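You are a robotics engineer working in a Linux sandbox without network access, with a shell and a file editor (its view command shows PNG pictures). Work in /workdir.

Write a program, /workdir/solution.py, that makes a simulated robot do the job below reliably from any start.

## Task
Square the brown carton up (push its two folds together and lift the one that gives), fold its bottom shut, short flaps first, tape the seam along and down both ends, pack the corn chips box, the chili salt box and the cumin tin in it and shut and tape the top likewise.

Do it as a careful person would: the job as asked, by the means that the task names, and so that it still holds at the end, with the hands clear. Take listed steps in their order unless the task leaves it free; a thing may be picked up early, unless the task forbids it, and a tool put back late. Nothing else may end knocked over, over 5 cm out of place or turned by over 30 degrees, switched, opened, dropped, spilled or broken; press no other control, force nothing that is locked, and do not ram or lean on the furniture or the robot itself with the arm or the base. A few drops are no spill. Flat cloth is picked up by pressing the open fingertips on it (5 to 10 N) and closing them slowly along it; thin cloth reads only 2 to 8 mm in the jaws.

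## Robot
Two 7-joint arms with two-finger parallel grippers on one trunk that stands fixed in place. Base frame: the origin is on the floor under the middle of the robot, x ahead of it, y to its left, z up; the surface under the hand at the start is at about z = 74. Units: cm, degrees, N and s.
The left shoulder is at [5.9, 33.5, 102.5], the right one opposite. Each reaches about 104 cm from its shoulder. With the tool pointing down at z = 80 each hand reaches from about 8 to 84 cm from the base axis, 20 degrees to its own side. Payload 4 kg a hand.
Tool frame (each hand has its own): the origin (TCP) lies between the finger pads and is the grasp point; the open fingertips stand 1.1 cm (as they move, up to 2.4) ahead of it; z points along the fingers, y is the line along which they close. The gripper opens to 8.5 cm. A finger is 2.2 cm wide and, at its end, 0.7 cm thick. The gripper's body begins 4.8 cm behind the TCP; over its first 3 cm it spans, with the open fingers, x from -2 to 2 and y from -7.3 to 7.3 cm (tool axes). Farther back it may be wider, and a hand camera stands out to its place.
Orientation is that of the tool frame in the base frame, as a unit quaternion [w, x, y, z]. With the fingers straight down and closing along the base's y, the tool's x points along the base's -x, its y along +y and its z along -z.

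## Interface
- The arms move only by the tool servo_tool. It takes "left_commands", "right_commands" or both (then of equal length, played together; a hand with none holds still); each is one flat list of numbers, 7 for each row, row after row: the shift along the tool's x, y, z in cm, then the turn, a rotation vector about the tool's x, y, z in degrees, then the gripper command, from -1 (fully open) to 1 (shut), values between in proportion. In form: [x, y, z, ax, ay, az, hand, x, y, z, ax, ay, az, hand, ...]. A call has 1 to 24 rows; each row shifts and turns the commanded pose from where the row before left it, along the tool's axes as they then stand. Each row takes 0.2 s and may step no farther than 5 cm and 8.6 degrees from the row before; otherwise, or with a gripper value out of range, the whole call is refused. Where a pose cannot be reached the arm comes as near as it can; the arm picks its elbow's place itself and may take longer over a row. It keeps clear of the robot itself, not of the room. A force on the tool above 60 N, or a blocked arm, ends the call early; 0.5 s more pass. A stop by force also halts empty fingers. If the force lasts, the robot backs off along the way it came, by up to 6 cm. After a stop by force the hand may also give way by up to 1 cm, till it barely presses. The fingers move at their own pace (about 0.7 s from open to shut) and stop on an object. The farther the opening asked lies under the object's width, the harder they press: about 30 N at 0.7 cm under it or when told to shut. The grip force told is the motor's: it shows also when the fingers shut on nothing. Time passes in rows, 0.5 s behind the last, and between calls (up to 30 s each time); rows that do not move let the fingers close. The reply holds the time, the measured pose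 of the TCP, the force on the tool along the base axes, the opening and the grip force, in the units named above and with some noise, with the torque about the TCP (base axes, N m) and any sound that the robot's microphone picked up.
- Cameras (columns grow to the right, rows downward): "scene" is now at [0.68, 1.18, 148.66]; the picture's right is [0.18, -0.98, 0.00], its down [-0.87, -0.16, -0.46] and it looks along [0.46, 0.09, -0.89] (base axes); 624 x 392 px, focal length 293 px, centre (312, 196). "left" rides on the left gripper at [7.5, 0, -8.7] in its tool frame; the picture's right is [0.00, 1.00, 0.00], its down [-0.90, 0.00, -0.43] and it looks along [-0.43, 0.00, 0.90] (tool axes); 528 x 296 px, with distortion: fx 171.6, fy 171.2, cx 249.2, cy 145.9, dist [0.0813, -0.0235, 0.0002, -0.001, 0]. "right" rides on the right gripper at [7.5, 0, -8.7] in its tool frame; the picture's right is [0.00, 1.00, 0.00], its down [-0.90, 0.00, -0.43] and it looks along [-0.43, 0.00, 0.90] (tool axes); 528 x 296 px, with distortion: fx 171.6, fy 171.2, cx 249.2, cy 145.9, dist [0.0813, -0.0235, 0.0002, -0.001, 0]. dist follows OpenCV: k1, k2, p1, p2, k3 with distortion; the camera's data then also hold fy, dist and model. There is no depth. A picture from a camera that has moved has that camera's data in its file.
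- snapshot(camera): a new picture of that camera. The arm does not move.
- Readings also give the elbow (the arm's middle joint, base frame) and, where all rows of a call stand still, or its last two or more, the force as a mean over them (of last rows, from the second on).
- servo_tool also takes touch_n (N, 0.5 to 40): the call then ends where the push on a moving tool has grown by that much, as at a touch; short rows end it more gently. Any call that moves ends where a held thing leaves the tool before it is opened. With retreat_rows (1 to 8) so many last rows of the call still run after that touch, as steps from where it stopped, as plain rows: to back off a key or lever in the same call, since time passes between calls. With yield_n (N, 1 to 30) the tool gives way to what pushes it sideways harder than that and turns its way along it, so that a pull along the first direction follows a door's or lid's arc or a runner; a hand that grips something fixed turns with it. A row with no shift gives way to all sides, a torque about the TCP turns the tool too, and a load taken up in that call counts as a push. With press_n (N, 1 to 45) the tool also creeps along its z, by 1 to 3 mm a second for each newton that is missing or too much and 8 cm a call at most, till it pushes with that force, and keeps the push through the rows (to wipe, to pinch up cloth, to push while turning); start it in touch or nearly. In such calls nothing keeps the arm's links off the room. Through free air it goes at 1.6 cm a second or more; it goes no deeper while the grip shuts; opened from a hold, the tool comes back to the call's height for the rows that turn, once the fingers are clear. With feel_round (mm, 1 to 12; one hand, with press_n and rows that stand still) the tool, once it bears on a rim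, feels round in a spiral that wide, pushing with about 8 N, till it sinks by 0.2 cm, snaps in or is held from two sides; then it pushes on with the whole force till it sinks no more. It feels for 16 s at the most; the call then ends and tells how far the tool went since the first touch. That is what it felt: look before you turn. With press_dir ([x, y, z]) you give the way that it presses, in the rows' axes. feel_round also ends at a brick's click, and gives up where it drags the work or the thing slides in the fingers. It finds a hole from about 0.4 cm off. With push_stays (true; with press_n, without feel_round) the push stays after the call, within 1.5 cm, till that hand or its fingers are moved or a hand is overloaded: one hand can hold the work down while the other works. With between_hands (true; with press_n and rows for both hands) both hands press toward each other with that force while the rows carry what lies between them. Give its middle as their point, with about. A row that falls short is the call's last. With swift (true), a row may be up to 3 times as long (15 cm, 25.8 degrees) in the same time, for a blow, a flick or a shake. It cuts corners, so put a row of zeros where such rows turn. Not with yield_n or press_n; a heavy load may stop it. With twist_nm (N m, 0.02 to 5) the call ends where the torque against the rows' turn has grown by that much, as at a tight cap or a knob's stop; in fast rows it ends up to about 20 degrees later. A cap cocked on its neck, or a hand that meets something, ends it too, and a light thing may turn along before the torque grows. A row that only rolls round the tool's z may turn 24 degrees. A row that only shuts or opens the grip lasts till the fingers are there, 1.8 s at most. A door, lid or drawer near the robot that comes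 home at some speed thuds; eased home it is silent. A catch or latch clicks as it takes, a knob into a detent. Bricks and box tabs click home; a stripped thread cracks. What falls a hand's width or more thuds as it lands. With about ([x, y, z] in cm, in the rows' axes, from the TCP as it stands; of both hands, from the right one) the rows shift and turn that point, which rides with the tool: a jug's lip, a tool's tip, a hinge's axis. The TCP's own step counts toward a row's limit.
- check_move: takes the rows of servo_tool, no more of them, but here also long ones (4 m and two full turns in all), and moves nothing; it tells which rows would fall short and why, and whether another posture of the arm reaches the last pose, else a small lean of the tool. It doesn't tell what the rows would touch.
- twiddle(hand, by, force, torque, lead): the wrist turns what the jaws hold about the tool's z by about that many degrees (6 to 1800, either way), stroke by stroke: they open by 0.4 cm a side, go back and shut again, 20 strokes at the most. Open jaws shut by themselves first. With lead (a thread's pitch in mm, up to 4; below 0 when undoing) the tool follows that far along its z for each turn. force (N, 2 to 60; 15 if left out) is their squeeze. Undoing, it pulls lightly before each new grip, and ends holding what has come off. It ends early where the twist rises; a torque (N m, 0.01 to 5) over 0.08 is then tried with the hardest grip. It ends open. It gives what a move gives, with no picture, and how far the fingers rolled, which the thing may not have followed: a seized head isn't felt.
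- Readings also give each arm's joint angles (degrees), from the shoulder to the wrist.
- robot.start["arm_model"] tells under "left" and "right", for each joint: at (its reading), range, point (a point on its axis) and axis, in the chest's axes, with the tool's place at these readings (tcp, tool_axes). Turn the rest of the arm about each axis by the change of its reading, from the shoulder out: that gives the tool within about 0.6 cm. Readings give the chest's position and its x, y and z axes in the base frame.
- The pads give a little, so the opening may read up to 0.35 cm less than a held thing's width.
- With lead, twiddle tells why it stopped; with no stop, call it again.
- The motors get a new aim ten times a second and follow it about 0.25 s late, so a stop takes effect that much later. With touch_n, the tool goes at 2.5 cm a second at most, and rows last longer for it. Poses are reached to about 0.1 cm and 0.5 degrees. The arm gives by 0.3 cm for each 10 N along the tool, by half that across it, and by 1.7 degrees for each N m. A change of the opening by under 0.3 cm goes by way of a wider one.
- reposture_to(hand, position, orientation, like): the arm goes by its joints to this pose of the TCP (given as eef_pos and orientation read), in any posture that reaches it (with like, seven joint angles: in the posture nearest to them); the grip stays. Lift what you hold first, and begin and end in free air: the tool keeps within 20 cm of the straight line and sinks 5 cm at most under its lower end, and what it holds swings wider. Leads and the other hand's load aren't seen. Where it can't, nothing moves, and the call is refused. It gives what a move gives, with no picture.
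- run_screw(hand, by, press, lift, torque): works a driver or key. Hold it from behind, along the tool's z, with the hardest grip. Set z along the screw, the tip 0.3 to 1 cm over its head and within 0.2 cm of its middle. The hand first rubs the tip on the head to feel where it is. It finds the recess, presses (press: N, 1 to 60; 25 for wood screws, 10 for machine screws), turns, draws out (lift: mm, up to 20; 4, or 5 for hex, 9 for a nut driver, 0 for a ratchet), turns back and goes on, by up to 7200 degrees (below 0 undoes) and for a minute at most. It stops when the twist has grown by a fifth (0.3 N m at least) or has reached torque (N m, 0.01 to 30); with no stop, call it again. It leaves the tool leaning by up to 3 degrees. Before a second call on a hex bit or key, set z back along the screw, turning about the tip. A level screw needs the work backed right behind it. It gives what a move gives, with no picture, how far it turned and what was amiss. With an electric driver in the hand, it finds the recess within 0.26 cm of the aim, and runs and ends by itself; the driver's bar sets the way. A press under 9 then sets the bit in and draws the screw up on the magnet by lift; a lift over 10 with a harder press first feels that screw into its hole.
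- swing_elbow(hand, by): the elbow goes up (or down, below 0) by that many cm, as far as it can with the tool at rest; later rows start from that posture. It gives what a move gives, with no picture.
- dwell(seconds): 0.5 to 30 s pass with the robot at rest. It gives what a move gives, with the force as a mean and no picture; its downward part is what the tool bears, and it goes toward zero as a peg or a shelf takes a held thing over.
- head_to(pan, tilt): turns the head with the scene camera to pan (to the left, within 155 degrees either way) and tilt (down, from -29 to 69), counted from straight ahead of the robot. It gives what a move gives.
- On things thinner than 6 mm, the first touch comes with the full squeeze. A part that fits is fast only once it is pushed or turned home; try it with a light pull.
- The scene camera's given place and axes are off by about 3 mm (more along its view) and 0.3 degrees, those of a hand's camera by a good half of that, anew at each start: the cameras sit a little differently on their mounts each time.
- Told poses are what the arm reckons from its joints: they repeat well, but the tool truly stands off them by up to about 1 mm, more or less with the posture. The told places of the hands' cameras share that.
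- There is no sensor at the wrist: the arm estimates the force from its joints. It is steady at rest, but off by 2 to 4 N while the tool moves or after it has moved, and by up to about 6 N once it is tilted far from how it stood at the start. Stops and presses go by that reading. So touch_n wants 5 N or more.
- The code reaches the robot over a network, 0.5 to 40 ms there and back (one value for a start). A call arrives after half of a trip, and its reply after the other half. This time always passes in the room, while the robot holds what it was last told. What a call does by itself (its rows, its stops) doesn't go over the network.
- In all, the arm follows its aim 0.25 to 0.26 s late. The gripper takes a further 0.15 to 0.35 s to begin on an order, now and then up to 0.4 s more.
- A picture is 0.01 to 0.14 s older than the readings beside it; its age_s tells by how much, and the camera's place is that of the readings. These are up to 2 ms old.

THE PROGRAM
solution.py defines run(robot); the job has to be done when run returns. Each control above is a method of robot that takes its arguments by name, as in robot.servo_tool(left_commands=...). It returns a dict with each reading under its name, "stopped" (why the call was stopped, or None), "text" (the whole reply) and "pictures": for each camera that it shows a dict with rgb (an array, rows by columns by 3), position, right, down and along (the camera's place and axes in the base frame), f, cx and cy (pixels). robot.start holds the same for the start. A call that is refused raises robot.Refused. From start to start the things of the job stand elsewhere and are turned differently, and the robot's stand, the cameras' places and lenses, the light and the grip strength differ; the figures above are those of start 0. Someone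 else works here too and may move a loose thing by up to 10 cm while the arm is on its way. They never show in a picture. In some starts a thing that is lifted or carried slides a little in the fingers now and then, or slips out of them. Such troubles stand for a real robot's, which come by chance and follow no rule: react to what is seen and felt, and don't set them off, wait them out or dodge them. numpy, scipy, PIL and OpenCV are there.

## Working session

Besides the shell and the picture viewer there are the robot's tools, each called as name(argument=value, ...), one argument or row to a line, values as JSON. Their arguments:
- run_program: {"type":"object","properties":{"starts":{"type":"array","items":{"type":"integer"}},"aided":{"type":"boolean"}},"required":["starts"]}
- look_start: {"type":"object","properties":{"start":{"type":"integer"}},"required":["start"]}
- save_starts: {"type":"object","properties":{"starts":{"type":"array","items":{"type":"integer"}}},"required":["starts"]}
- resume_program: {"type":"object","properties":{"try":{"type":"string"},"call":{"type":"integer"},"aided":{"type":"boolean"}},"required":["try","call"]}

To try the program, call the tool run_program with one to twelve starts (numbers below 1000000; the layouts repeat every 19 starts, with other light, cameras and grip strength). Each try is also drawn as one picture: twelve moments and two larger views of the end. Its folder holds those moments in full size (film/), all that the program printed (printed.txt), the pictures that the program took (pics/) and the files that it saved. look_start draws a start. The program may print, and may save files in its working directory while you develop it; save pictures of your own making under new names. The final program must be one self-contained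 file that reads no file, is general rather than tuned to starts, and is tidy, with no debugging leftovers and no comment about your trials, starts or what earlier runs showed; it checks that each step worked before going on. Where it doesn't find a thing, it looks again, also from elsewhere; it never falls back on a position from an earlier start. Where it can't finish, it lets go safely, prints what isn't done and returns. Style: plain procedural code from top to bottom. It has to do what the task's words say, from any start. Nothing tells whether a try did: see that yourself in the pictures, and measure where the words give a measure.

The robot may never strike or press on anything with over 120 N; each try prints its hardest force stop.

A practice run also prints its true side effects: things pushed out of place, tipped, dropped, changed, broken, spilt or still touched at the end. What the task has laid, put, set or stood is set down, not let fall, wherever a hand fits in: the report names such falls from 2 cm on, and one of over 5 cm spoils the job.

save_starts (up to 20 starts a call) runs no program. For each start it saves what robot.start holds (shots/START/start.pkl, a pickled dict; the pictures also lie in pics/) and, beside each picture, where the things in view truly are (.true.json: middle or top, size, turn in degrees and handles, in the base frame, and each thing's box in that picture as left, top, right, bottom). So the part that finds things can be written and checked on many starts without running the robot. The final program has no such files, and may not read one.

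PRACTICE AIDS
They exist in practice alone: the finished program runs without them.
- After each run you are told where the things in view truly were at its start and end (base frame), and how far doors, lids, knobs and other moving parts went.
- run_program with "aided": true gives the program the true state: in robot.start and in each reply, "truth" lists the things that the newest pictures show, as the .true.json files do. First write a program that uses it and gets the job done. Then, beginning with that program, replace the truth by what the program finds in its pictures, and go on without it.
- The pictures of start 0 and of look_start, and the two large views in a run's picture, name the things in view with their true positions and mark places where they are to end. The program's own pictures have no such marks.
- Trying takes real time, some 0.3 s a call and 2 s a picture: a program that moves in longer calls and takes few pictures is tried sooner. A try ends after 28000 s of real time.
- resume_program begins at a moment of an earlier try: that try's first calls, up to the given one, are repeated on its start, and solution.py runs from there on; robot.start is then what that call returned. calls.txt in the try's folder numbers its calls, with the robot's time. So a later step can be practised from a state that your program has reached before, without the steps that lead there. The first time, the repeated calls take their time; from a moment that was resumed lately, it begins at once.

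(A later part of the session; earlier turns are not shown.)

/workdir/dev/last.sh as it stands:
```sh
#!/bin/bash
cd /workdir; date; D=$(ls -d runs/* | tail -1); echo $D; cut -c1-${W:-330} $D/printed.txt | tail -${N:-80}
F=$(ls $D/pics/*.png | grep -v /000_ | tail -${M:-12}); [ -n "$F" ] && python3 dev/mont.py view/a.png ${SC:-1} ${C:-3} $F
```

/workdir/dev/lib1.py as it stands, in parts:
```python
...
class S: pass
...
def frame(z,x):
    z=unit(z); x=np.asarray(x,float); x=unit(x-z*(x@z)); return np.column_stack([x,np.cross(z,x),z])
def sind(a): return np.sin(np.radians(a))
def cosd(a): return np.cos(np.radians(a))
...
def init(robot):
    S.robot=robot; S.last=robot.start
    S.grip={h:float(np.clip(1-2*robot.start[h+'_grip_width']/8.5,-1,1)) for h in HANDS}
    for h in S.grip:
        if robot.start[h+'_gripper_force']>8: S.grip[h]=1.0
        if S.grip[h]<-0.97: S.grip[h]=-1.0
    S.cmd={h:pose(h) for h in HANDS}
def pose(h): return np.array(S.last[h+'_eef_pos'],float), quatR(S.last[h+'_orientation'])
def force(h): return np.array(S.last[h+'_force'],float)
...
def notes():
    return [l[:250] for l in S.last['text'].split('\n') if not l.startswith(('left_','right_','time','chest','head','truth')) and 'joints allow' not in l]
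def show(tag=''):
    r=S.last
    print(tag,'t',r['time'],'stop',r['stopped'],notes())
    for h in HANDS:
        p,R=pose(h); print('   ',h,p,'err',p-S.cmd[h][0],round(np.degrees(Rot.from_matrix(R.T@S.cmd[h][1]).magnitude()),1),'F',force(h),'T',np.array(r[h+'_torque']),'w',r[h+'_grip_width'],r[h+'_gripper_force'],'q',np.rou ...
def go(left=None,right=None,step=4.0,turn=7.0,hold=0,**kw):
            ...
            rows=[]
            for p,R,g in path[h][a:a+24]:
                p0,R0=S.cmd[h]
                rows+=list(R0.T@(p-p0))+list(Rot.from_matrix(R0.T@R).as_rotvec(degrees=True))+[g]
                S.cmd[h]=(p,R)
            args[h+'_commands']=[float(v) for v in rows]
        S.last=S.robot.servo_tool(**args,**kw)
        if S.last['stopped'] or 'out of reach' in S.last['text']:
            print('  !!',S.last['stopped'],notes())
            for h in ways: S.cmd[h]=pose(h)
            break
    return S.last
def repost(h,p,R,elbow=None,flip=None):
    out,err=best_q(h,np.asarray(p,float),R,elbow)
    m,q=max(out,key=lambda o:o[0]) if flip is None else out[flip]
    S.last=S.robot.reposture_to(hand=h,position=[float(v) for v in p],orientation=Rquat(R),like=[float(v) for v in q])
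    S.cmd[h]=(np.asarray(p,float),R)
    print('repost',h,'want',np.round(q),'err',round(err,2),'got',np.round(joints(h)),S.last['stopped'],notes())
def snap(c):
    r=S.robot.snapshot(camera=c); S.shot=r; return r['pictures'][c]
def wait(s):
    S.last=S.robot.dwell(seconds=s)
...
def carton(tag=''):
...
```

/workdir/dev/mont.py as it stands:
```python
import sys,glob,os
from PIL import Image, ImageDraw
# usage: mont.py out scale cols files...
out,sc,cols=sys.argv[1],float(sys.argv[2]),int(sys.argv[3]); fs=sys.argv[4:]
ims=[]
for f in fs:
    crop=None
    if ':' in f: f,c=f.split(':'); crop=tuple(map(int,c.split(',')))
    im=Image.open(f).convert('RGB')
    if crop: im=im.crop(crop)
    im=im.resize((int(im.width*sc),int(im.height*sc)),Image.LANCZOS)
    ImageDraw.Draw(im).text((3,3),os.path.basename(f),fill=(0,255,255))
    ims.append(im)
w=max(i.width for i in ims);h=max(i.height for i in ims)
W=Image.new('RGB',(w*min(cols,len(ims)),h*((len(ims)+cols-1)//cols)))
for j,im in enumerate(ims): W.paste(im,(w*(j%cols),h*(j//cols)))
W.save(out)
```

View /workdir/view/a.png

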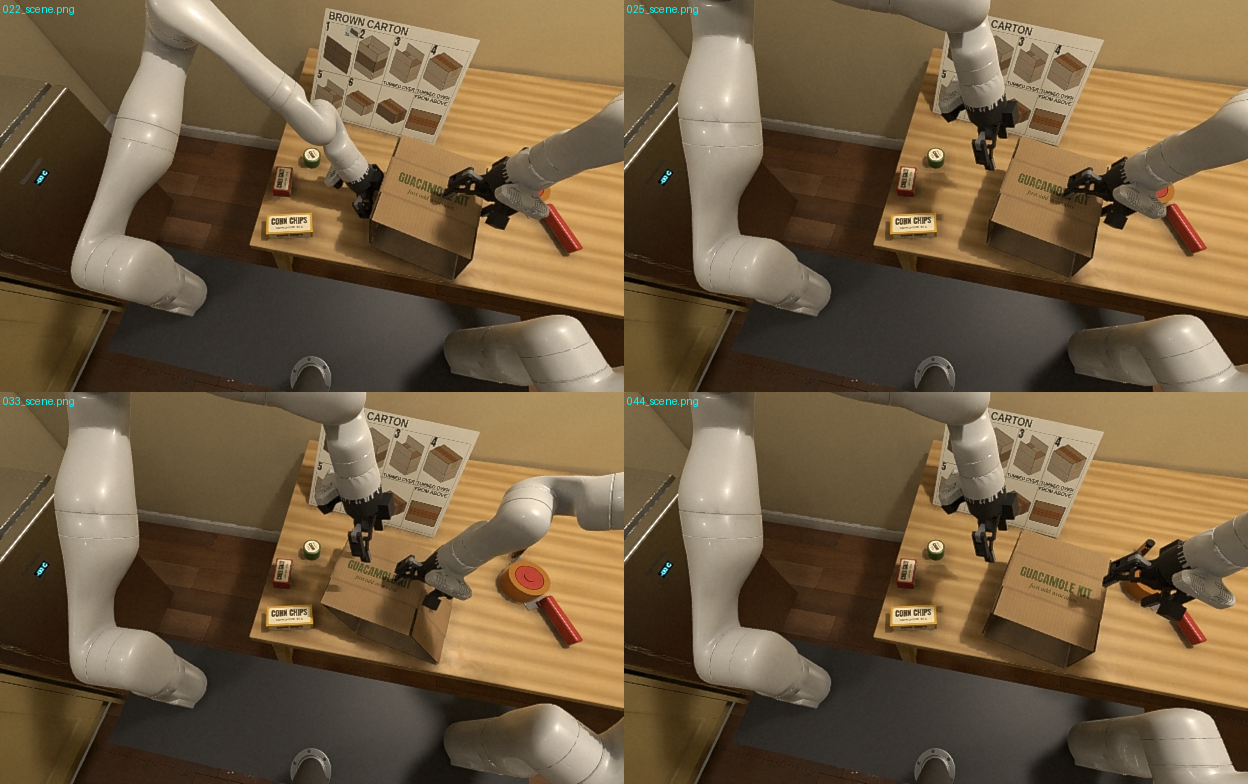

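resume_program(
  try="017_start0",
  call=21,
  aided=true,
)

```text
start 0: the program ran to its end; ended at 106 s after 17 calls; force stops 0; side effects: none; picture: runs/018_start0/film.png
truly, at the start (base frame, cm): brown carton middle [39.3, -9.0, 74.2], turned -102.0 degrees; corn chips box middle [27.6, 12.2, 76.0], turned -76.0 degrees; brown carton inside top [35.0, -8.1, 81.8], turned -102.0 degrees; chili salt box middle [40.7, 17.2, 75.8], turned 5.0 degrees; cumin tin middle [50.2, 10.6, 75.9], turned -141.0 degrees; brown carton back top flap middle [44.9, -25.5, 75.1], turned to 0.0 degrees (shut 90.0, open 0.0); brown carton back wall middle [36.2, -23.7, 75.1], turned to 178.0 degrees (shut 90.0, open 0.0); brown carton front top flap middle [48.0, -10.9, 74.2], turned to 0.0 degrees (shut 90.0, open 0.0); brown carton left top flap middle [48.4, -7.4, 74.8], turned to 0.0 degrees (shut 90.0, open 0.0); brown carton left wall middle [40.1, -5.6, 74.8], turned to 2.0 degrees (shut 90.0, open 0.0); brown carton back bottom flap middle [27.5, -21.8, 75.1], turned to 0.0 degrees (shut 90.0, open 0.0); brown carton front bottom flap middle [30.7, -7.2, 74.2], turned to 0.0 degrees (shut 90.0, open 0.0); red tape gun middle [47.4, -52.3, 76.9], turned 25.0 degrees; carton leaflet middle [75.8, -6.7, 87.3], turned -99.0 degrees; brown carton left bottom flap middle [31.8, -3.8, 74.8], turned to 0.0 degrees (shut 90.0, open 0.0)
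truly, at the end (base frame, cm): brown carton middle [41.0, -0.6, 74.2], turned -102.0 degrees; corn chips box middle [26.6, 17.1, 76.0], turned -62.0 degrees; brown carton inside top [36.6, 0.3, 81.8], turned -102.0 degrees; chili salt box middle [40.7, 17.2, 75.8], turned 5.0 degrees; cumin tin middle [50.4, 11.3, 75.9], turned -139.0 degrees; brown carton back wall middle [38.7, -11.2, 84.9], turned to 136.4 degrees (shut 90.0, open 0.0); brown carton back top flap middle [47.4, -13.1, 84.9], turned to 0.0 degrees (shut 90.0, open 0.0); brown carton back bottom flap middle [30.0, -9.4, 84.9], turned to 0.0 degrees (shut 90.0, open 0.0); brown carton left wall middle [42.1, 5.0, 79.7], turned to 43.6 degrees (shut 90.0, open 0.0); brown carton right wall middle [37.6, -16.8, 79.4], turned to 43.6 degrees (shut 90.0, open 0.0); brown carton left top flap middle [50.5, 3.2, 79.7], turned to 0.0 degrees (shut 90.0, open 0.0); brown carton left bottom flap middle [33.8, 6.7, 79.6], turned to 1.4 degrees (shut 90.0, open 0.0); brown carton right bottom flap middle [29.2, -15.1, 79.4], turned to -0.0 degrees (shut 90.0, open 0.0); brown carton right top flap middle [45.9, -18.6, 79.4], turned to -0.0 degrees (shut 90.0, open 0.0); red tape gun middle [47.4, -52.3, 76.9], turned 25.0 degrees; brown carton front top flap middle [49.7, -2.4, 74.2], turned to 0.2 degrees (shut 90.0, open 0.0)
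truly, parts that move: brown carton back top flap turns from 90 (shut) to 0 (open) degrees: 0 at the start, 0 to 0 on the way, 0 at the end; brown carton back wall turns from 90 (shut) to 0 (open) degrees: 178 at the start, 47.4 to 178 on the way, 136.4 at the end; brown carton front top flap turns from 90 (shut) to 0 (open) degrees: 0 at the start, 0 to 0.2 on the way, 0.2 at the end; brown carton left top flap turns from 90 (shut) to 0 (open) degrees: 0 at the start, 0 to 0 on the way, 0 at the end; brown carton left wall turns from 90 (shut) to 0 (open) degrees: 2 at the start, 2 to 132.6 on the way, 43.6 at the end; brown carton back bottom flap turns from 90 (shut) to 0 (open) degrees: 0 at the start, 0 to 0 on the way, 0 at the end; brown carton front bottom flap turns from 90 (shut) to 0 (open) degrees: 0 at the start, 0 to 0.2 on the way, 0.2 at the end; brown carton left bottom flap turns from 90 (shut) to 0 (open) degrees: 0 at the start, 0 to 1.5 on the way, 1.4 at the end
in t42.9 c [36.9, -20.4, 74.2] yaw -102.0 tilt 0 | bF0 bK0 bL0 tF0 tK0 tL0 wK47 wL133 | FL [-1.5  1.2 -1.2] FR [-1.7  0.2  0.1]
130 0 t47.1 c [37.0, -19.9, 74.2] yaw -102.0 tilt 0 | bF0 bK0 bL0 tF0 tK0 tL0 wK115 wL65 | FL [-0.4 -0.7 -0.3] FR [ 0.6 -0.1  1.6]
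re t49.8 c [38.2, -14.4, 74.2] yaw -102.0 tilt 0 | bF0 bK0 bL0 tF0 tK0 tL0 wK104 wL76 | FL [-0.1 -1.  -1.8] FR [-1.  -1.9  9.9]
in t51.4 c [38.2, -14.4, 74.2] yaw -102.0 tilt 0 | bF0 bK0 bL0 tF0 tK0 tL0 wK69 wL111 | FL [ 0.  -0.1 -1.3] FR [ 1.4 18.  52. ]
130 4 t60.0 c [38.1, -14.6, 74.2] yaw -102.0 tilt 0 | bF0 bK0 bL0 tF0 tK0 tL0 wK114 wL66 | FL [-1.3 -0.7 -1.4] FR [ 1.8 -3.   1.9]
re t62.8 c [38.7, -9.8, 74.2] yaw -101.0 tilt 0 | bF0 bK0 bL0 tF0 tK0 tL0 wK123 wL57 | FL [-1.1  0.5 -1. ] FR [-0.3 -1.9  1.6]
in t64.3 c [40.9, -0.9, 74.2] yaw -102.0 tilt 0 | bF0 bK0 bL2 tF0 tK0 tL0 wK140 wL40 | FL [-1.3  0.6 -2. ] FR [ 1.8 -2.4  0.4]
130 15 t84.0 c [40.9, -0.9, 74.2] yaw -102.0 tilt 0 | bF0 bK0 bL1 tF0 tK0 tL0 wK137 wL43 | FL [-0.9  0.2 -0.3] FR [ 2.3 -0.3 -1. ]
re t86.7 c [40.9, -0.9, 74.2] yaw -102.0 tilt 0 | bF0 bK0 bL1 tF0 tK0 tL0 wK137 wL43 | FL [-0.2  1.7 -0.5] FR [1.4 0.6 1.1]
in t88.5 c [41.0, -0.6, 74.2] yaw -102.0 tilt 0 | bF0 bK0 bL1 tF0 tK0 tL0 wK136 wL44 | FL [-0.5  1.9 -0.8] FR [1.6 1.2 0.5]
135 0 t92.8 c [41.0, -0.6, 74.2] yaw -102.0 tilt 0 | bF0 bK0 bL1 tF0 tK0 tL0 wK136 wL44 | FL [-1.1  0.1 -1.7] FR [2.5 2.2 0.7]
re t95.7 c [41.0, -0.6, 74.2] yaw -102.0 tilt 0 | bF0 bK0 bL1 tF0 tK0 tL0 wK136 wL44 | FL [-0.8  0.  -1.4] FR [ 1.8  0.5 -0.5]
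in t97.5 c [41.0, -0.6, 74.2] yaw -102.0 tilt 0 | bF0 bK0 bL1 tF0 tK0 tL0 wK136 wL44 | FL [-0.6  0.9 -1.1] FR [ 0.   1.9 -0.1]
135 4 t106.3 c [41.0, -0.6, 74.2] yaw -102.0 tilt 0 | bF0 bK0 bL1 tF0 tK0 tL0 wK136 wL44 | FL [-2.5  0.6 -0.9] FR [1.3 0.4 0.1]
```

```bash
cd /workdir && cat > dev/e9.py <<'E'
def run(robot):
    init(robot)
    c=np.array([39.3,-9.0,74]); a=np.radians(-102); u=np.array([np.cos(a),np.sin(a),0]); v=np.cross(Z,u)
    A=c-11*u; B=c+11*u; tl=14; s=12.4
    RR=frame(-Z*cosd(tl)-u*sind(tl),-v); o=RR[:,1]*np.sign(RR[:,1]@u)
    def tip(p): return (p-RR[:,2]*1.1-o*4.25,RR,-1)
    def hook(s,th,down=0):
        C=B+s*u+u*(15*cosd(th)+0.3)+Z*(15*sind(th)+0.75-down)
        return tip(C+RR[:,2]*8.5*np.tan(np.radians(tl)))
    dn=.1
    mx,hold=VAR
    go(right=[hook(s,th,dn) for th in range(110,mx+1,5)],step=1.5); carton('in')
    wait(hold); carton('held')
    for a in range(mx,49,-15):
        go(right=[hook(s,th,dn-.2 if th>100 else -.8) for th in (a,a-5,a-10)],step=1.5); carton(f'{a-10}')
E
(cat dev/lib1.py dev/e9.py; echo "VAR=(110,30)") > solution.py
```

```text
(no output)
```

resume_program(
  try="017_start0",
  call=21,
  aided=true,
)

```text
start 0: the program ran to its end; ended at 79 s after 7 calls; force stops 0; side effects: carton back is still touched; picture: runs/019_start0/film.png
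truly, at the start (base frame, cm): brown carton middle [39.3, -9.0, 74.2], turned -102.0 degrees; corn chips box middle [27.6, 12.2, 76.0], turned -76.0 degrees; brown carton inside top [35.0, -8.1, 81.8], turned -102.0 degrees; chili salt box middle [40.7, 17.2, 75.8], turned 5.0 degrees; cumin tin middle [50.2, 10.6, 75.9], turned -141.0 degrees; brown carton back top flap middle [44.9, -25.5, 75.1], turned to 0.0 degrees (shut 90.0, open 0.0); brown carton back wall middle [36.2, -23.7, 75.1], turned to 178.0 degrees (shut 90.0, open 0.0); brown carton front top flap middle [48.0, -10.9, 74.2], turned to 0.0 degrees (shut 90.0, open 0.0); brown carton left top flap middle [48.4, -7.4, 74.8], turned to 0.0 degrees (shut 90.0, open 0.0); brown carton left wall middle [40.1, -5.6, 74.8], turned to 2.0 degrees (shut 90.0, open 0.0); brown carton back bottom flap middle [27.5, -21.8, 75.1], turned to 0.0 degrees (shut 90.0, open 0.0); brown carton front bottom flap middle [30.7, -7.2, 74.2], turned to 0.0 degrees (shut 90.0, open 0.0); red tape gun middle [47.4, -52.3, 76.9], turned 25.0 degrees; carton leaflet middle [75.8, -6.7, 87.3], turned -99.0 degrees; brown carton left bottom flap middle [31.8, -3.8, 74.8], turned to 0.0 degrees (shut 90.0, open 0.0)
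truly, at the end (base frame, cm): brown carton middle [37.8, -16.1, 74.2], turned -102.0 degrees; corn chips box middle [27.6, 12.2, 76.0], turned -76.0 degrees; brown carton inside top [33.4, -15.2, 81.8], turned -102.0 degrees; chili salt box middle [40.7, 17.2, 75.8], turned 5.0 degrees; cumin tin middle [50.2, 10.6, 75.9], turned -141.0 degrees; brown carton right wall middle [34.4, -32.3, 79.4], turned to 43.8 degrees (shut 90.0, open 0.0); brown carton right bottom flap middle [26.1, -30.5, 79.4], turned to -0.0 degrees (shut 90.0, open 0.0); brown carton right top flap middle [42.7, -34.0, 79.4], turned to -0.0 degrees (shut 90.0, open 0.0); brown carton back wall middle [35.5, -26.7, 84.9], turned to 136.2 degrees (shut 90.0, open 0.0); brown carton back bottom flap middle [26.9, -24.8, 84.9], turned to 0.0 degrees (shut 90.0, open 0.0); brown carton back top flap middle [44.2, -28.5, 84.9], turned to 0.0 degrees (shut 90.0, open 0.0); brown carton left wall middle [39.0, -10.5, 79.7], turned to 43.8 degrees (shut 90.0, open 0.0); brown carton left top flap middle [47.3, -12.2, 79.7], turned to -0.0 degrees (shut 90.0, open 0.0); brown carton left bottom flap middle [30.6, -8.7, 79.7], turned to -0.0 degrees (shut 90.0, open 0.0); red tape gun middle [47.4, -52.3, 76.9], turned 25.0 degrees; brown carton front bottom flap middle [29.1, -14.3, 74.2], turned to 0.2 degrees (shut 90.0, open 0.0)
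truly, parts that move: brown carton back top flap turns from 90 (shut) to 0 (open) degrees: 0 at the start, 0 to 0 on the way, 0 at the end; brown carton back wall turns from 90 (shut) to 0 (open) degrees: 178 at the start, 68.7 to 178 on the way, 136.2 at the end; brown carton front top flap turns from 90 (shut) to 0 (open) degrees: 0 at the start, 0 to 0.2 on the way, 0.2 at the end; brown carton left top flap turns from 90 (shut) to 0 (open) degrees: 0 at the start, 0 to 0 on the way, -0 at the end; brown carton left wall turns from 90 (shut) to 0 (open) degrees: 2 at the start, 2 to 111.3 on the way, 43.8 at the end; brown carton back bottom flap turns from 90 (shut) to 0 (open) degrees: 0 at the start, 0 to 0 on the way, 0 at the end; brown carton front bottom flap turns from 90 (shut) to 0 (open) degrees: 0 at the start, 0 to 0.2 on the way, 0.2 at the end; brown carton left bottom flap turns from 90 (shut) to 0 (open) degrees: 0 at the start, 0 to 0 on the way, -0 at the end
in t42.3 c [36.9, -20.4, 74.2] yaw -102.0 tilt 0 | bF0 bK0 bL0 bR-0 tF0 tK0 tL0 tR-0 wK69 wL111 wR111 | FL [-1.8  0.8 -0.8] FR [0.  0.6 1.5]
held t72.9 c [37.0, -20.3, 74.2] yaw -102.0 tilt 0 | bF0 bK0 bL-0 bR-0 tF0 tK0 tL-0 tR-0 wK69 wL111 wR111 | FL [-1.  -0.4 -1. ] FR [0.8 0.7 2. ]
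100 t74.2 c [37.7, -16.6, 74.2] yaw -102.0 tilt 0 | bF0 bK0 bL-0 bR-0 tF0 tK0 tL-0 tR-0 wK97 wL83 wR83 | FL [-0.7  0.9 -1. ] FR [3.8 0.8 0.8]
85 t75.3 c [37.7, -16.6, 74.2] yaw -102.0 tilt 0 | bF0 bK0 bL-0 bR-0 tF0 tK0 tL-0 tR-0 wK113 wL67 wR67 | FL [-0.5  0.4 -0.8] FR [ 0.9  0.9 -0.2]
70 t76.5 c [37.7, -16.6, 74.2] yaw -102.0 tilt 0 | bF0 bK0 bL-0 bR-0 tF0 tK0 tL-0 tR-0 wK119 wL61 wR61 | FL [-0.8 -0.2 -1.4] FR [ 1.5  1.6 -0.4]
55 t77.6 c [37.7, -16.6, 74.2] yaw -102.0 tilt 0 | bF0 bK0 bL-0 bR-0 tF0 tK0 tL-0 tR-0 wK120 wL60 wR60 | FL [-0.9  0.3 -0.5] FR [ 2.3  0.4 -0.1]
40 t78.8 c [37.8, -16.1, 74.2] yaw -102.0 tilt 0 | bF0 bK0 bL-0 bR-0 tF0 tK0 tL-0 tR-0 wK136 wL44 wR44 | FL [-1.1 -1.5 -0.3] FR [2.4 1.4 0.6]
```

```bash
cd /workdir && cat > dev/e9.py <<'E'
def run(robot):
    init(robot)
    c=np.array([39.3,-9.0,74]); a=np.radians(-102); u=np.array([np.cos(a),np.sin(a),0]); v=np.cross(Z,u)
    A=c-11*u; B=c+11*u; tl=14; s=12.4
    RR=frame(-Z*cosd(tl)-u*sind(tl),-v); o=RR[:,1]*np.sign(RR[:,1]@u)
    def tip(p): return (p-RR[:,2]*1.1-o*4.25,RR,-1)
    def hook(s,th,down=0):
        C=B+s*u+u*(15*cosd(th)+0.3)+Z*(15*sind(th)+0.75-down)
        return tip(C+RR[:,2]*8.5*np.tan(np.radians(tl)))
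    dn=.1
    mx,hold=VAR
    go(right=[hook(s,th,dn) for th in list(range(110,mx,5))+[mx]],step=1.5); carton('in')
    wait(hold); carton('held')
    for a in range(130,69,-15):
        go(right=[hook(s,th,dn-.2 if th>100 else -1) for th in (a,a-5,a-10)],step=.7); carton(f'{a-10}')
E
(cat dev/lib1.py dev/e9.py; echo "VAR=(131,20)") > solution.py
```

```text
(no output)
```

resume_program(
  try="017_start0",
  call=21,
  aided=true,
)

```text
start 0: the program ran to its end; ended at 73 s after 7 calls; force stops 0; side effects: carton back is still touched; picture: runs/020_start0/film.png
truly, at the start (base frame, cm): brown carton middle [39.3, -9.0, 74.2], turned -102.0 degrees; corn chips box middle [27.6, 12.2, 76.0], turned -76.0 degrees; brown carton inside top [35.0, -8.1, 81.8], turned -102.0 degrees; chili salt box middle [40.7, 17.2, 75.8], turned 5.0 degrees; cumin tin middle [50.2, 10.6, 75.9], turned -141.0 degrees; brown carton back top flap middle [44.9, -25.5, 75.1], turned to 0.0 degrees (shut 90.0, open 0.0); brown carton back wall middle [36.2, -23.7, 75.1], turned to 178.0 degrees (shut 90.0, open 0.0); brown carton front top flap middle [48.0, -10.9, 74.2], turned to 0.0 degrees (shut 90.0, open 0.0); brown carton left top flap middle [48.4, -7.4, 74.8], turned to 0.0 degrees (shut 90.0, open 0.0); brown carton left wall middle [40.1, -5.6, 74.8], turned to 2.0 degrees (shut 90.0, open 0.0); brown carton back bottom flap middle [27.5, -21.8, 75.1], turned to 0.0 degrees (shut 90.0, open 0.0); brown carton front bottom flap middle [30.7, -7.2, 74.2], turned to 0.0 degrees (shut 90.0, open 0.0); red tape gun middle [47.4, -52.3, 76.9], turned 25.0 degrees; carton leaflet middle [75.8, -6.7, 87.3], turned -99.0 degrees; brown carton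 left bottom flap middle [31.8, -3.8, 74.8], turned to 0.0 degrees (shut 90.0, open 0.0)
truly, at the end (base frame, cm): brown carton middle [37.2, -19.4, 74.2], turned -102.0 degrees; corn chips box middle [27.6, 12.2, 76.0], turned -76.0 degrees; chili salt box middle [40.7, 17.2, 75.8], turned 5.0 degrees; cumin tin middle [50.2, 10.6, 75.9], turned -141.0 degrees; brown carton right wall middle [34.5, -32.1, 81.6], turned to 75.6 degrees (shut 90.0, open 0.0); brown carton right bottom flap middle [26.2, -30.4, 81.6], turned to 0.0 degrees (shut 90.0, open 0.0); brown carton right top flap middle [42.8, -33.9, 81.6], turned to 0.0 degrees (shut 90.0, open 0.0); brown carton back wall middle [36.4, -23.0, 89.1], turned to 104.4 degrees (shut 90.0, open 0.0); brown carton back bottom flap middle [27.7, -21.2, 89.1], turned to 0.0 degrees (shut 90.0, open 0.0); brown carton back top flap middle [45.1, -24.8, 89.1], turned to 0.0 degrees (shut 90.0, open 0.0); brown carton left wall middle [39.1, -10.2, 81.7], turned to 75.6 degrees (shut 90.0, open 0.0); brown carton left bottom flap middle [30.8, -8.5, 81.7], turned to -0.0 degrees (shut 90.0, open 0.0); brown carton left top flap middle [47.4, -12.0, 81.7], turned to -0.0 degrees (shut 90.0, open 0.0); brown carton front bottom flap middle [28.5, -17.5, 74.2], turned to 0.2 degrees (shut 90.0, open 0.0); brown carton front top flap middle [45.9, -21.2, 74.2], turned to 0.2 degrees (shut 90.0, open 0.0); red tape gun middle [47.4, -52.3, 76.9], turned 25.0 degrees
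truly, parts that move: brown carton back top flap turns from 90 (shut) to 0 (open) degrees: 0 at the start, 0 to 0 on the way, 0 at the end; brown carton back wall turns from 90 (shut) to 0 (open) degrees: 178 at the start, 47.1 to 178 on the way, 104.4 at the end; brown carton front top flap turns from 90 (shut) to 0 (open) degrees: 0 at the start, 0 to 0.2 on the way, 0.2 at the end; brown carton left top flap turns from 90 (shut) to 0 (open) degrees: 0 at the start, 0 to 0 on the way, -0 at the end; brown carton left wall turns from 90 (shut) to 0 (open) degrees: 2 at the start, 2 to 132.9 on the way, 75.6 at the end; brown carton back bottom flap turns from 90 (shut) to 0 (open) degrees: 0 at the start, 0 to 0 on the way, 0 at the end; brown carton front bottom flap turns from 90 (shut) to 0 (open) degrees: 0 at the start, 0 to 0.2 on the way, 0.2 at the end; brown carton left bottom flap turns from 90 (shut) to 0 (open) degrees: 0 at the start, 0 to 0 on the way, -0 at the end
in t43.3 c [37.1, -19.6, 74.2] yaw -102.0 tilt 0 | bF0 bK0 bL0 bR-0 tF0 tK0 tL0 tR-0 wK47 wL133 wR133 | FL [-1.3  1.  -0.6] FR [-0.5  0.3  0.3]
held t63.9 c [37.1, -19.6, 74.2] yaw -102.0 tilt 0 | bF0 bK0 bL-0 bR0 tF0 tK0 tL-0 tR0 wK47 wL133 wR133 | FL [-0.7 -0.3 -1.5] FR [0.2 1.3 0.7]
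120 t65.4 c [37.2, -19.4, 74.2] yaw -102.0 tilt 0 | bF0 bK0 bL-0 bR0 tF0 tK0 tL-0 tR0 wK61 wL119 wR119 | FL [ 0.3 -0.3 -1. ] FR [ 1.4 -0.1 -0.6]
105 t67.2 c [37.2, -19.4, 74.2] yaw -102.0 tilt 0 | bF0 bK0 bL-0 bR0 tF0 tK0 tL-0 tR0 wK77 wL103 wR103 | FL [ 0.7  0.3 -0.5] FR [1.5 0.2 0. ]
90 t69.1 c [37.2, -19.4, 74.2] yaw -102.0 tilt 0 | bF0 bK0 bL-0 bR0 tF0 tK0 tL-0 tR0 wK91 wL89 wR89 | FL [ 0.7  0.3 -0.3] FR [ 2.1  0.4 -1.3]
75 t70.8 c [37.2, -19.4, 74.2] yaw -102.0 tilt 0 | bF0 bK0 bL-0 bR0 tF0 tK0 tL-0 tR0 wK91 wL89 wR89 | FL [-1.1 -0.1  0. ] FR [ 0.9 -0.5 -0.9]
60 t72.6 c [37.2, -19.4, 74.2] yaw -102.0 tilt 0 | bF0 bK0 bL-0 bR0 tF0 tK0 tL-0 tR0 wK104 wL76 wR76 | FL [-1.5 -1.1 -0.7] FR [ 0.6 -2.2  9.1]
```

```bash
cd /workdir && cat > dev/e10.py <<'E'
def run(robot):
    init(robot)
    c=np.array([36.9,-19.9,81.85]); a=np.radians(-102); u=np.array([np.cos(a),np.sin(a),0]); v=np.cross(Z,u)
    be=35; g=-0.41
    def hand(s,c,psi,gap):
        e=cosd(psi)*Z+sind(psi)*v
        R=frame(-s*u*cosd(be)-sind(be)*e,e)
        return (c+s*u*(11.4+gap)-R@np.array([1.1,0,1.8]),R,g)
    def both(c,psi,gap): return dict(left=[hand(-1,c,psi,gap)],right=[hand(1,c,psi,gap)])
    p0=-15
    repost('left',*hand(-1,c+10*Z,p0,4)[:2]); repost('right',*hand(1,c+10*Z,p0,4)[:2])
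    go(**both(c,p0,1.5),step=2); show('by'); carton()
    for gap in(.3,0,-.2,-.4,-.6):
        go(**both(c,p0,gap),step=.4,hold=2); carton(f'{gap}')
        if (force('right')-force('left'))@u/2>11: break
    snap('scene')
    for a in(0,15,30,45,60,75,90):
        cc=c*[1,1,0]+Z*(74+12.6*sind(a)+7.9*cosd(a)+1.0)+v*a/90*5
        go(**both(cc,p0+a,gap),step=1,turn=4); carton(f'a {a}')
        if S.last['stopped']: return
    show(); snap('scene')
    go(**both(cc-Z*1.0,p0+a,gap),step=.3,hold=2); carton('down')
    go(**both(cc-Z*1.0,p0+a,3),step=.6,hold=2); carton('off'); snap('scene')
    for t in S.last['truth']: print(t['name'],t.get('centre'),t.get('pivot'),t.get('axis'))
E
cat dev/lib1.py dev/e10.py > solution.py
```

```text
(no output)
```

resume_program(
  try="017_start0",
  call=36,
  aided=true,
)

```text
start 0: the program ran to its end; ended at 98 s after 20 calls; force stops 2, the hardest at 72 N; side effects: none; picture: runs/021_start0/film.png
truly, at the start (base frame, cm): brown carton middle [39.3, -9.0, 74.2], turned -102.0 degrees; corn chips box middle [27.6, 12.2, 76.0], turned -76.0 degrees; brown carton inside top [35.0, -8.1, 81.8], turned -102.0 degrees; chili salt box middle [40.7, 17.2, 75.8], turned 5.0 degrees; cumin tin middle [50.2, 10.6, 75.9], turned -141.0 degrees; brown carton back top flap middle [44.9, -25.5, 75.1], turned to 0.0 degrees (shut 90.0, open 0.0); brown carton back wall middle [36.2, -23.7, 75.1], turned to 178.0 degrees (shut 90.0, open 0.0); brown carton front top flap middle [48.0, -10.9, 74.2], turned to 0.0 degrees (shut 90.0, open 0.0); brown carton left top flap middle [48.4, -7.4, 74.8], turned to 0.0 degrees (shut 90.0, open 0.0); brown carton left wall middle [40.1, -5.6, 74.8], turned to 2.0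 degrees (shut 90.0, open 0.0); brown carton back bottom flap middle [27.5, -21.8, 75.1], turned to 0.0 degrees (shut 90.0, open 0.0); brown carton front bottom flap middle [30.7, -7.2, 74.2], turned to 0.0 degrees (shut 90.0, open 0.0); red tape gun middle [47.4, -52.3, 76.9], turned 25.0 degrees; carton leaflet middle [75.8, -6.7, 87.3], turned -99.0 degrees; brown carton left bottom flap middle [31.8, -3.8, 74.8], turned to 0.0 degrees (shut 90.0, open 0.0)
truly, at the end (base frame, cm): brown carton middle [34.4, -19.1, 86.6], turned -102.0 degrees; corn chips box middle [27.6, 12.2, 76.0], turned -76.0 degrees; brown carton inside top [41.9, -20.8, 91.1], turned -102.0 degrees; chili salt box middle [40.7, 17.2, 75.8], turned 5.0 degrees; cumin tin middle [50.2, 10.6, 75.9], turned -141.0 degrees; brown carton left wall middle [44.2, -10.0, 86.6], turned to 88.7 degrees (shut 90.0, open 0.0); brown carton right wall middle [39.5, -31.9, 86.6], turned to 88.7 degrees (shut 90.0, open 0.0); brown carton right bottom flap middle [39.5, -31.8, 95.1], turned to -0.0 degrees (shut 90.0, open 0.0); brown carton left bottom flap middle [44.2, -10.0, 95.1], turned to 0.0 degrees (shut 90.0, open 0.0); brown carton left top flap middle [44.2, -10.0, 78.2], turned to 0.0 degrees (shut 90.0, open 0.0); brown carton right top flap middle [39.5, -31.8, 78.2], turned to -0.0 degrees (shut 90.0, open 0.0); brown carton back wall middle [49.4, -22.7, 86.6], turned to 91.3 degrees (shut 90.0, open 0.0); brown carton front bottom flap middle [34.4, -19.1, 95.5], turned to 0.2 degrees (shut 90.0, open 0.0); brown carton front top flap middle [34.4, -19.1, 77.8], turned to 0.7 degrees (shut 90.0, open 0.0); brown carton back bottom flap middle [49.4, -22.7, 95.5], turned to 0.0 degrees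 (shut 90.0, open 0.0); brown carton back top flap middle [49.4, -22.7, 77.8], turned to 0.0 degrees (shut 90.0, open 0.0)
truly, parts that move: brown carton back top flap turns from 90 (shut) to 0 (open) degrees: 0 at the start, 0 to 0 on the way, 0 at the end; brown carton back wall turns from 90 (shut) to 0 (open) degrees: 178 at the start, 45 to 178 on the way, 91.3 at the end; brown carton front top flap turns from 90 (shut) to 0 (open) degrees: 0 at the start, 0 to 0.7 on the way, 0.7 at the end; brown carton left top flap turns from 90 (shut) to 0 (open) degrees: 0 at the start, 0 to 0 on the way, 0 at the end; brown carton left wall turns from 90 (shut) to 0 (open) degrees: 2 at the start, 2 to 135 on the way, 88.7 at the end; brown carton back bottom flap turns from 90 (shut) to 0 (open) degrees: 0 at the start, 0 to 0 on the way, 0 at the end; brown carton front bottom flap turns from 90 (shut) to 0 (open) degrees: 0 at the start, 0 to 0.2 on the way, 0.2 at the end; brown carton left bottom flap turns from 90 (shut) to 0 (open) degrees: 0 at the start, 0 to 0 on the way, 0 at the end
9, -19.1, 85.9] yaw -103.0 tilt 60 | bF0 bK0 bL0 bR-0 tF0 tK0 tL0 tR-0 wK90 wL90 wR90 | FL [ 0.3 10.7 -2.2] FR [ 0.2 -7.5  0.1]
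a 75 t93.6 c [34.0, -18.9, 87.1] yaw -102.0 tilt 75 | bF0 bK0 bL0 bR-0 tF0 tK0 tL0 tR-0 wK92 wL88 wR88 | FL [ 0.2 11.5 -0.8] FR [-1.1 -8.3 -2.3]
a 90 t94.9 c [34.5, -19.1, 87.4] yaw -103.0 tilt 90 | bF0 bK0 bL0 bR-0 tF0 tK0 tL0 tR-0 wK91 wL89 wR89 | FL [-1.  12.  -1.9] FR [-0.1 -7.2 -3. ]
 t 94.9 stop None ['stops so far: 2, the hardest at 72 N']
    left [44.87 -7.78 87.6 ] err [ 0.27  0.56 -0.03] 0.4 F [-1.  12.  -1.9] T [-0.79 -0.08  0.63] w 6.11 1.4 q [  9  77 -22  57 -46  94  53] el [ 47.  27. 112.]
    right [ 39.14 -34.1   87.67] err [-0.09 -0.51  0.04] 0.7 F [-0.1 -7.2 -3. ] T [0.31 0.51 0.31] w 6.04 1.7 q [ -36   66   -4   86  147 -103  -97] el [ 37. -56. 120.]
down t96.7 c [34.5, -19.1, 86.6] yaw -103.0 tilt 90 | bF0 bK0 bL0 bR-0 tF1 tK0 tL0 tR-0 wK91 wL89 wR89 | FL [-0.7 12.5  0.1] FR [ 1.  -8.5  1.9]
  !! stopped in row 4 (right hand): the held thing left the tool; the commanded pose is now the measured one ['stops so far: 2, the hardest at 72 N', 'stopped in row 4 (right hand): the held thing left the tool; the commanded pose is now the measured one']
off t97.9 c [34.4, -19.1, 86.6] yaw -102.0 tilt 90 | bF0 bK0 bL0 bR-0 tF1 tK0 tL0 tR-0 wK91 wL89 wR89 | FL [-3.1  2.4 -1.5] FR [ 0.9  1.1 -0.8]
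brown carton [34.4, -19.1, 86.6] None None
corn chips box [27.6, 12.2, 76.0] None None
brown carton inside None None None
chili salt box [40.7, 17.2, 75.8] None None
cumin tin [50.2, 10.6, 75.9] None None
brown carton left wall [44.2, -10.0, 86.6] [51.5, -11.9, 86.6] [0.0, 0.0, 1.0]
brown carton right wall [39.5, -31.9, 86.6] [32.3, -29.9, 86.6] [0.0, 0.0, 1.0]
brown carton right bottom flap [39.5, -31.8, 95.1] [39.5, -31.8, 91.3] [-0.97, 0.23, 0.0]
brown carton left bottom flap [44.2, -10.0, 95.1] [44.2, -10.0, 91.3] [0.97, -0.23, 0.0]
brown carton left top flap [44.2, -10.0, 78.2] [44.2, -10.0, 82.0] [-0.97, 0.23, 0.0]
brown carton right top flap [39.5, -31.8, 78.2] [39.5, -31.8, 82.0] [0.97, -0.23, 0.0]
brown carton back wall [49.4, -22.7, 86.6] [46.8, -33.4, 86.6] [0.0, 0.0, 1.0]
brown carton front bottom flap [34.4, -19.1, 95.5] [34.4, -19.1, 91.7] [0.21, 0.98, 0.0]
brown carton front top flap [34.4, -19.1, 77.8] [34.4, -19.1, 81.6] [-0.21, -0.98, 0.0]
brown carton back bottom flap [49.4, -22.7, 95.5] [49.4, -22.7, 91.7] [-0.21, -0.98, 0.0]
brown carton back top flap [49.4, -22.7, 77.8] [49.4, -22.7, 81.6] [0.21, 0.98, 0.0]
```

```bash
cd /workdir && W=190 N=44 M=3 C=3 bash dev/last.sh | head -28
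```

```text
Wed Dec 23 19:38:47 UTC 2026
runs/021_start0
repost left want [-22.  50. -58. 120. -56.  16. 146.] err 0.0 got [-22.  50. -58. 120. -55.  16. 146.] None ['stops so far: 2, the hardest at 72 N']
repost right want [-76.  34. -24. 128. 141. -61. -10.] err 0.0 got [-76.  34. -25. 128. 141. -60. -11.] None ['stops so far: 2, the hardest at 72 N']
by t 78.2 stop None ['stops so far: 2, the hardest at 72 N']
    left [40.   -5.25 82.03] err [ 0.01 -0.03  0.05] 0.2 F [-1.5  0.4 -0.8] T [-0.39 -0.19  0.16] w 6.04 0.2 q [-20  74 -64 120 -50  -5 155] el [ 44.  48. 114.]
    right [ 33.77 -34.59  81.99] err [ 0.02 -0.02  0.01] 0.2 F [ 2.   1.  -2.4] T [0.38 0.24 0.21] w 6.04 0.2 q [-73  52 -25 132 135 -41   2] el [ 15. -65. 129.]
 t78.2 c [36.9, -19.9, 74.2] yaw -102.0 tilt 0 | bF0 bK0 bL0 bR-0 tF0 tK0 tL0 tR-0 wK90 wL90 wR90 | FL [-1.5  0.4 -0.8] FR [ 2.   1.  -2.4]
0.3 t79.8 c [36.9, -19.9, 74.2] yaw -102.0 tilt 0 | bF0 bK0 bL0 bR-0 tF0 tK0 tL0 tR-0 wK90 wL90 wR90 | FL [-1.7  1.2  0.7] FR [ 3.6  0.5 -1.7]
0 t80.9 c [36.9, -19.8, 74.2] yaw -102.0 tilt 0 | bF0 bK0 bL0 bR-0 tF0 tK0 tL0 tR-0 wK90 wL90 wR90 | FL [-1.9  1.4 -0.1] FR [ 2.3 -0.7 -1.6]
-0.2 t82.0 c [36.9, -19.8, 74.2] yaw -102.0 tilt 0 | bF0 bK0 bL0 bR-0 tF0 tK0 tL0 tR-0 wK90 wL90 wR90 | FL [-1.3  4.7  1.1] FR [ 0.5 -4.7 -1.3]
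-0.4 t83.2 c [36.9, -19.8, 74.2] yaw -102.0 tilt 0 | bF0 bK0 bL0 bR-0 tF0 tK0 tL0 tR-0 wK91 wL89 wR89 | FL [-1.1  7.8  1.4] FR [-0.4 -7.  -1. ]
-0.6 t85.4 c [37.1, -20.0, 74.2] yaw -102.0 tilt 0 | bF0 bK0 bL0 bR-0 tF0 tK0 tL0 tR-0 wK90 wL90 wR90 | FL [ 0.4 11.6  0.7] FR [ 1.  -9.7 -0.3]
a 0 t86.4 c [37.1, -19.9, 75.2] yaw -102.0 tilt 0 | bF0 bK0 bL0 bR-0 tF0 tK0 tL0 tR-0 wK90 wL90 wR90 | FL [ 0.4 11.  -0.2] FR [ 1.4 -8.9 -0.7]
a 15 t87.7 c [36.1, -19.6, 78.4] yaw -102.0 tilt 15 | bF0 bK0 bL0 bR-0 tF0 tK0 tL0 tR-0 wK91 wL89 wR89 | FL [-0.4  9.6 -1.4] FR [ 1.1 -9.3 -3. ]
a 30 t89.1 c [35.1, -19.4, 81.4] yaw -103.0 tilt 30 | bF0 bK0 bL0 bR-0 tF0 tK0 tL0 tR-0 wK90 wL90 wR90 | FL [ 1.5 10.7 -1.4] FR [ 0.9 -8.4 -4.1]
a 45 t90.9 c [34.3, -19.3, 84.0] yaw -103.0 tilt 45 | bF0 bK0 bL0 bR-0 tF0 tK0 tL0 tR-0 wK90 wL90 wR90 | FL [-1.5 11.7 -1.5] FR [ 1.  -8.8 -2.3]
a 60 t92.2 c [33.9, -19.1, 85.9] yaw -103.0 tilt 60 | bF0 bK0 bL0 bR-0 tF0 tK0 tL0 tR-0 wK90 wL90 wR90 | FL [ 0.3 10.7 -2.2] FR [ 0.2 -7.5  0.1]
a 75 t93.6 c [34.0, -18.9, 87.1] yaw -102.0 tilt 75 | bF0 bK0 bL0 bR-0 tF0 tK0 tL0 tR-0 wK92 wL88 wR88 | FL [ 0.2 11.5 -0.8] FR [-1.1 -8.3 -2.3]
a 90 t94.9 c [34.5, -19.1, 87.4] yaw -103.0 tilt 90 | bF0 bK0 bL0 bR-0 tF0 tK0 tL0 tR-0 wK91 wL89 wR89 | FL [-1.  12.  -1.9] FR [-0.1 -7.2 -3. ]
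 t 94.9 stop None ['stops so far: 2, the hardest at 72 N']
    left [44.87 -7.78 87.6 ] err [ 0.27  0.56 -0.03] 0.4 F [-1.  12.  -1.9] T [-0.79 -0.08  0.63] w 6.11 1.4 q [  9  77 -22  57 -46  94  53] el [ 47.  27. 112.]
    right [ 39.14 -34.1   87.67] err [-0.09 -0.51  0.04] 0.7 F [-0.1 -7.2 -3. ] T [0.31 0.51 0.31] w 6.04 1.7 q [ -36   66   -4   86  147 -103  -97] el [ 37. -56. 120.]
down t96.7 c [34.5, -19.1, 86.6] yaw -103.0 tilt 90 | bF0 bK0 bL0 bR-0 tF1 tK0 tL0 tR-0 wK91 wL89 wR89 | FL [-0.7 12.5  0.1] FR [ 1.  -8.5  1.9]
  !! stopped in row 4 (right hand): the held thing left the tool; the commanded pose is now the measured one ['stops so far: 2, the hardest at 72 N', 'stopped in row 4 (right hand): the held
off t97.9 c [34.4, -19.1, 86.6] yaw -102.0 tilt 90 | bF0 bK0 bL0 bR-0 tF1 tK0 tL0 tR-0 wK91 wL89 wR89 | FL [-3.1  2.4 -1.5] FR [ 0.9  1.1 -0.8]
brown carton [34.4, -19.1, 86.6] None None
corn chips box [27.6, 12.2, 76.0] None None
```

View /workdir/view/a.png

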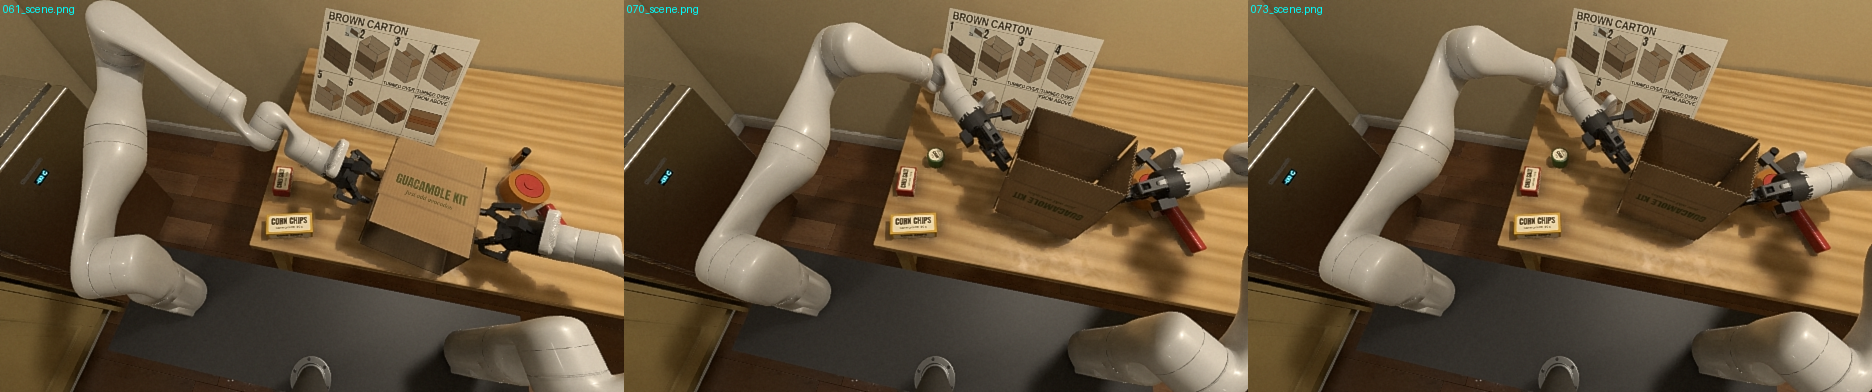

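```bash
cd /workdir && python3 - <<'E'
s=open('dev/lib1.py').read()
s=s.replace("if not l.startswith(('left_',","if not l.startswith(('stops so far','left_',")
s=s.replace("print('  !!',S.last['stopped'],notes())","print('  !!',(S.last['stopped'] or str(notes()))[:160])")
open('dev/lib1.py','w').write(s)
E
cat > dev/e11.py <<'E'
def run(robot):
    init(robot)
    c=np.array([41.9,-20.9,91.3]); a=np.radians(-102.5); u=np.array([np.cos(a),np.sin(a),0]); v=np.cross(Z,u)
    def push(s,ang,r=5.5,tl=12):
        R=frame(-Z*cosd(tl)-s*u*sind(tl),s*u)
        p=c+s*u*(11.2-r*sind(ang)+.2*cosd(ang))+Z*(r*cosd(ang)+.2*sind(ang))
        return p,R
    def hand(s,p,R,x=-1.1): return (p-R@np.array([x,0,2.4]),R,1)
    pl,Rl=pose('left'); pr,Rr=pose('right')
    go(left=[(pl-3*u+3*Z,Rl),(pl-5*u+15*Z,Rl)],right=[(pr+3*u+3*Z,Rr),(pr+5*u+15*Z,Rr)],step=2)
    for h,s in(('left',-1),('right',1)):
        p,R=push(s,0); repost(h,*hand(s,p+s*u*4+5*Z,R)[:2])
    def both(ang,off=0):
        o={}
        for h,s in(('left',-1),('right',1)):
            p,R=push(s,ang); o[h]=[hand(s,p+s*u*off+Z*(max(0,ang-100)/35*1.6),R)]
        return o
    go(**both(0,2),step=2,hold=3); carton('by'); snap('scene')
    for ang in(15,30,45,60,75,90,105,120,130,138):
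        go(**both(ang),step=1); carton(f'{ang}')
        if S.last['stopped'] or force('left')[2]>10: break
    snap('scene'); wait(12); carton('held')
    for an in(120,105,90,75,60):
        go(**both(an),step=.7); carton(f'{an}')
    go(left=[(pose('left')[0]+12*Z-4*u,)],right=[(pose('right')[0]+12*Z+4*u,)]); carton('off'); snap('scene'); show()
E
cat dev/lib1.py dev/e11.py > solution.py; tail -3 runs/021_start0/calls.txt
```

```text
54 96.7 s servo_tool
55 97.9 s servo_tool
56 97.9 s snapshot
```

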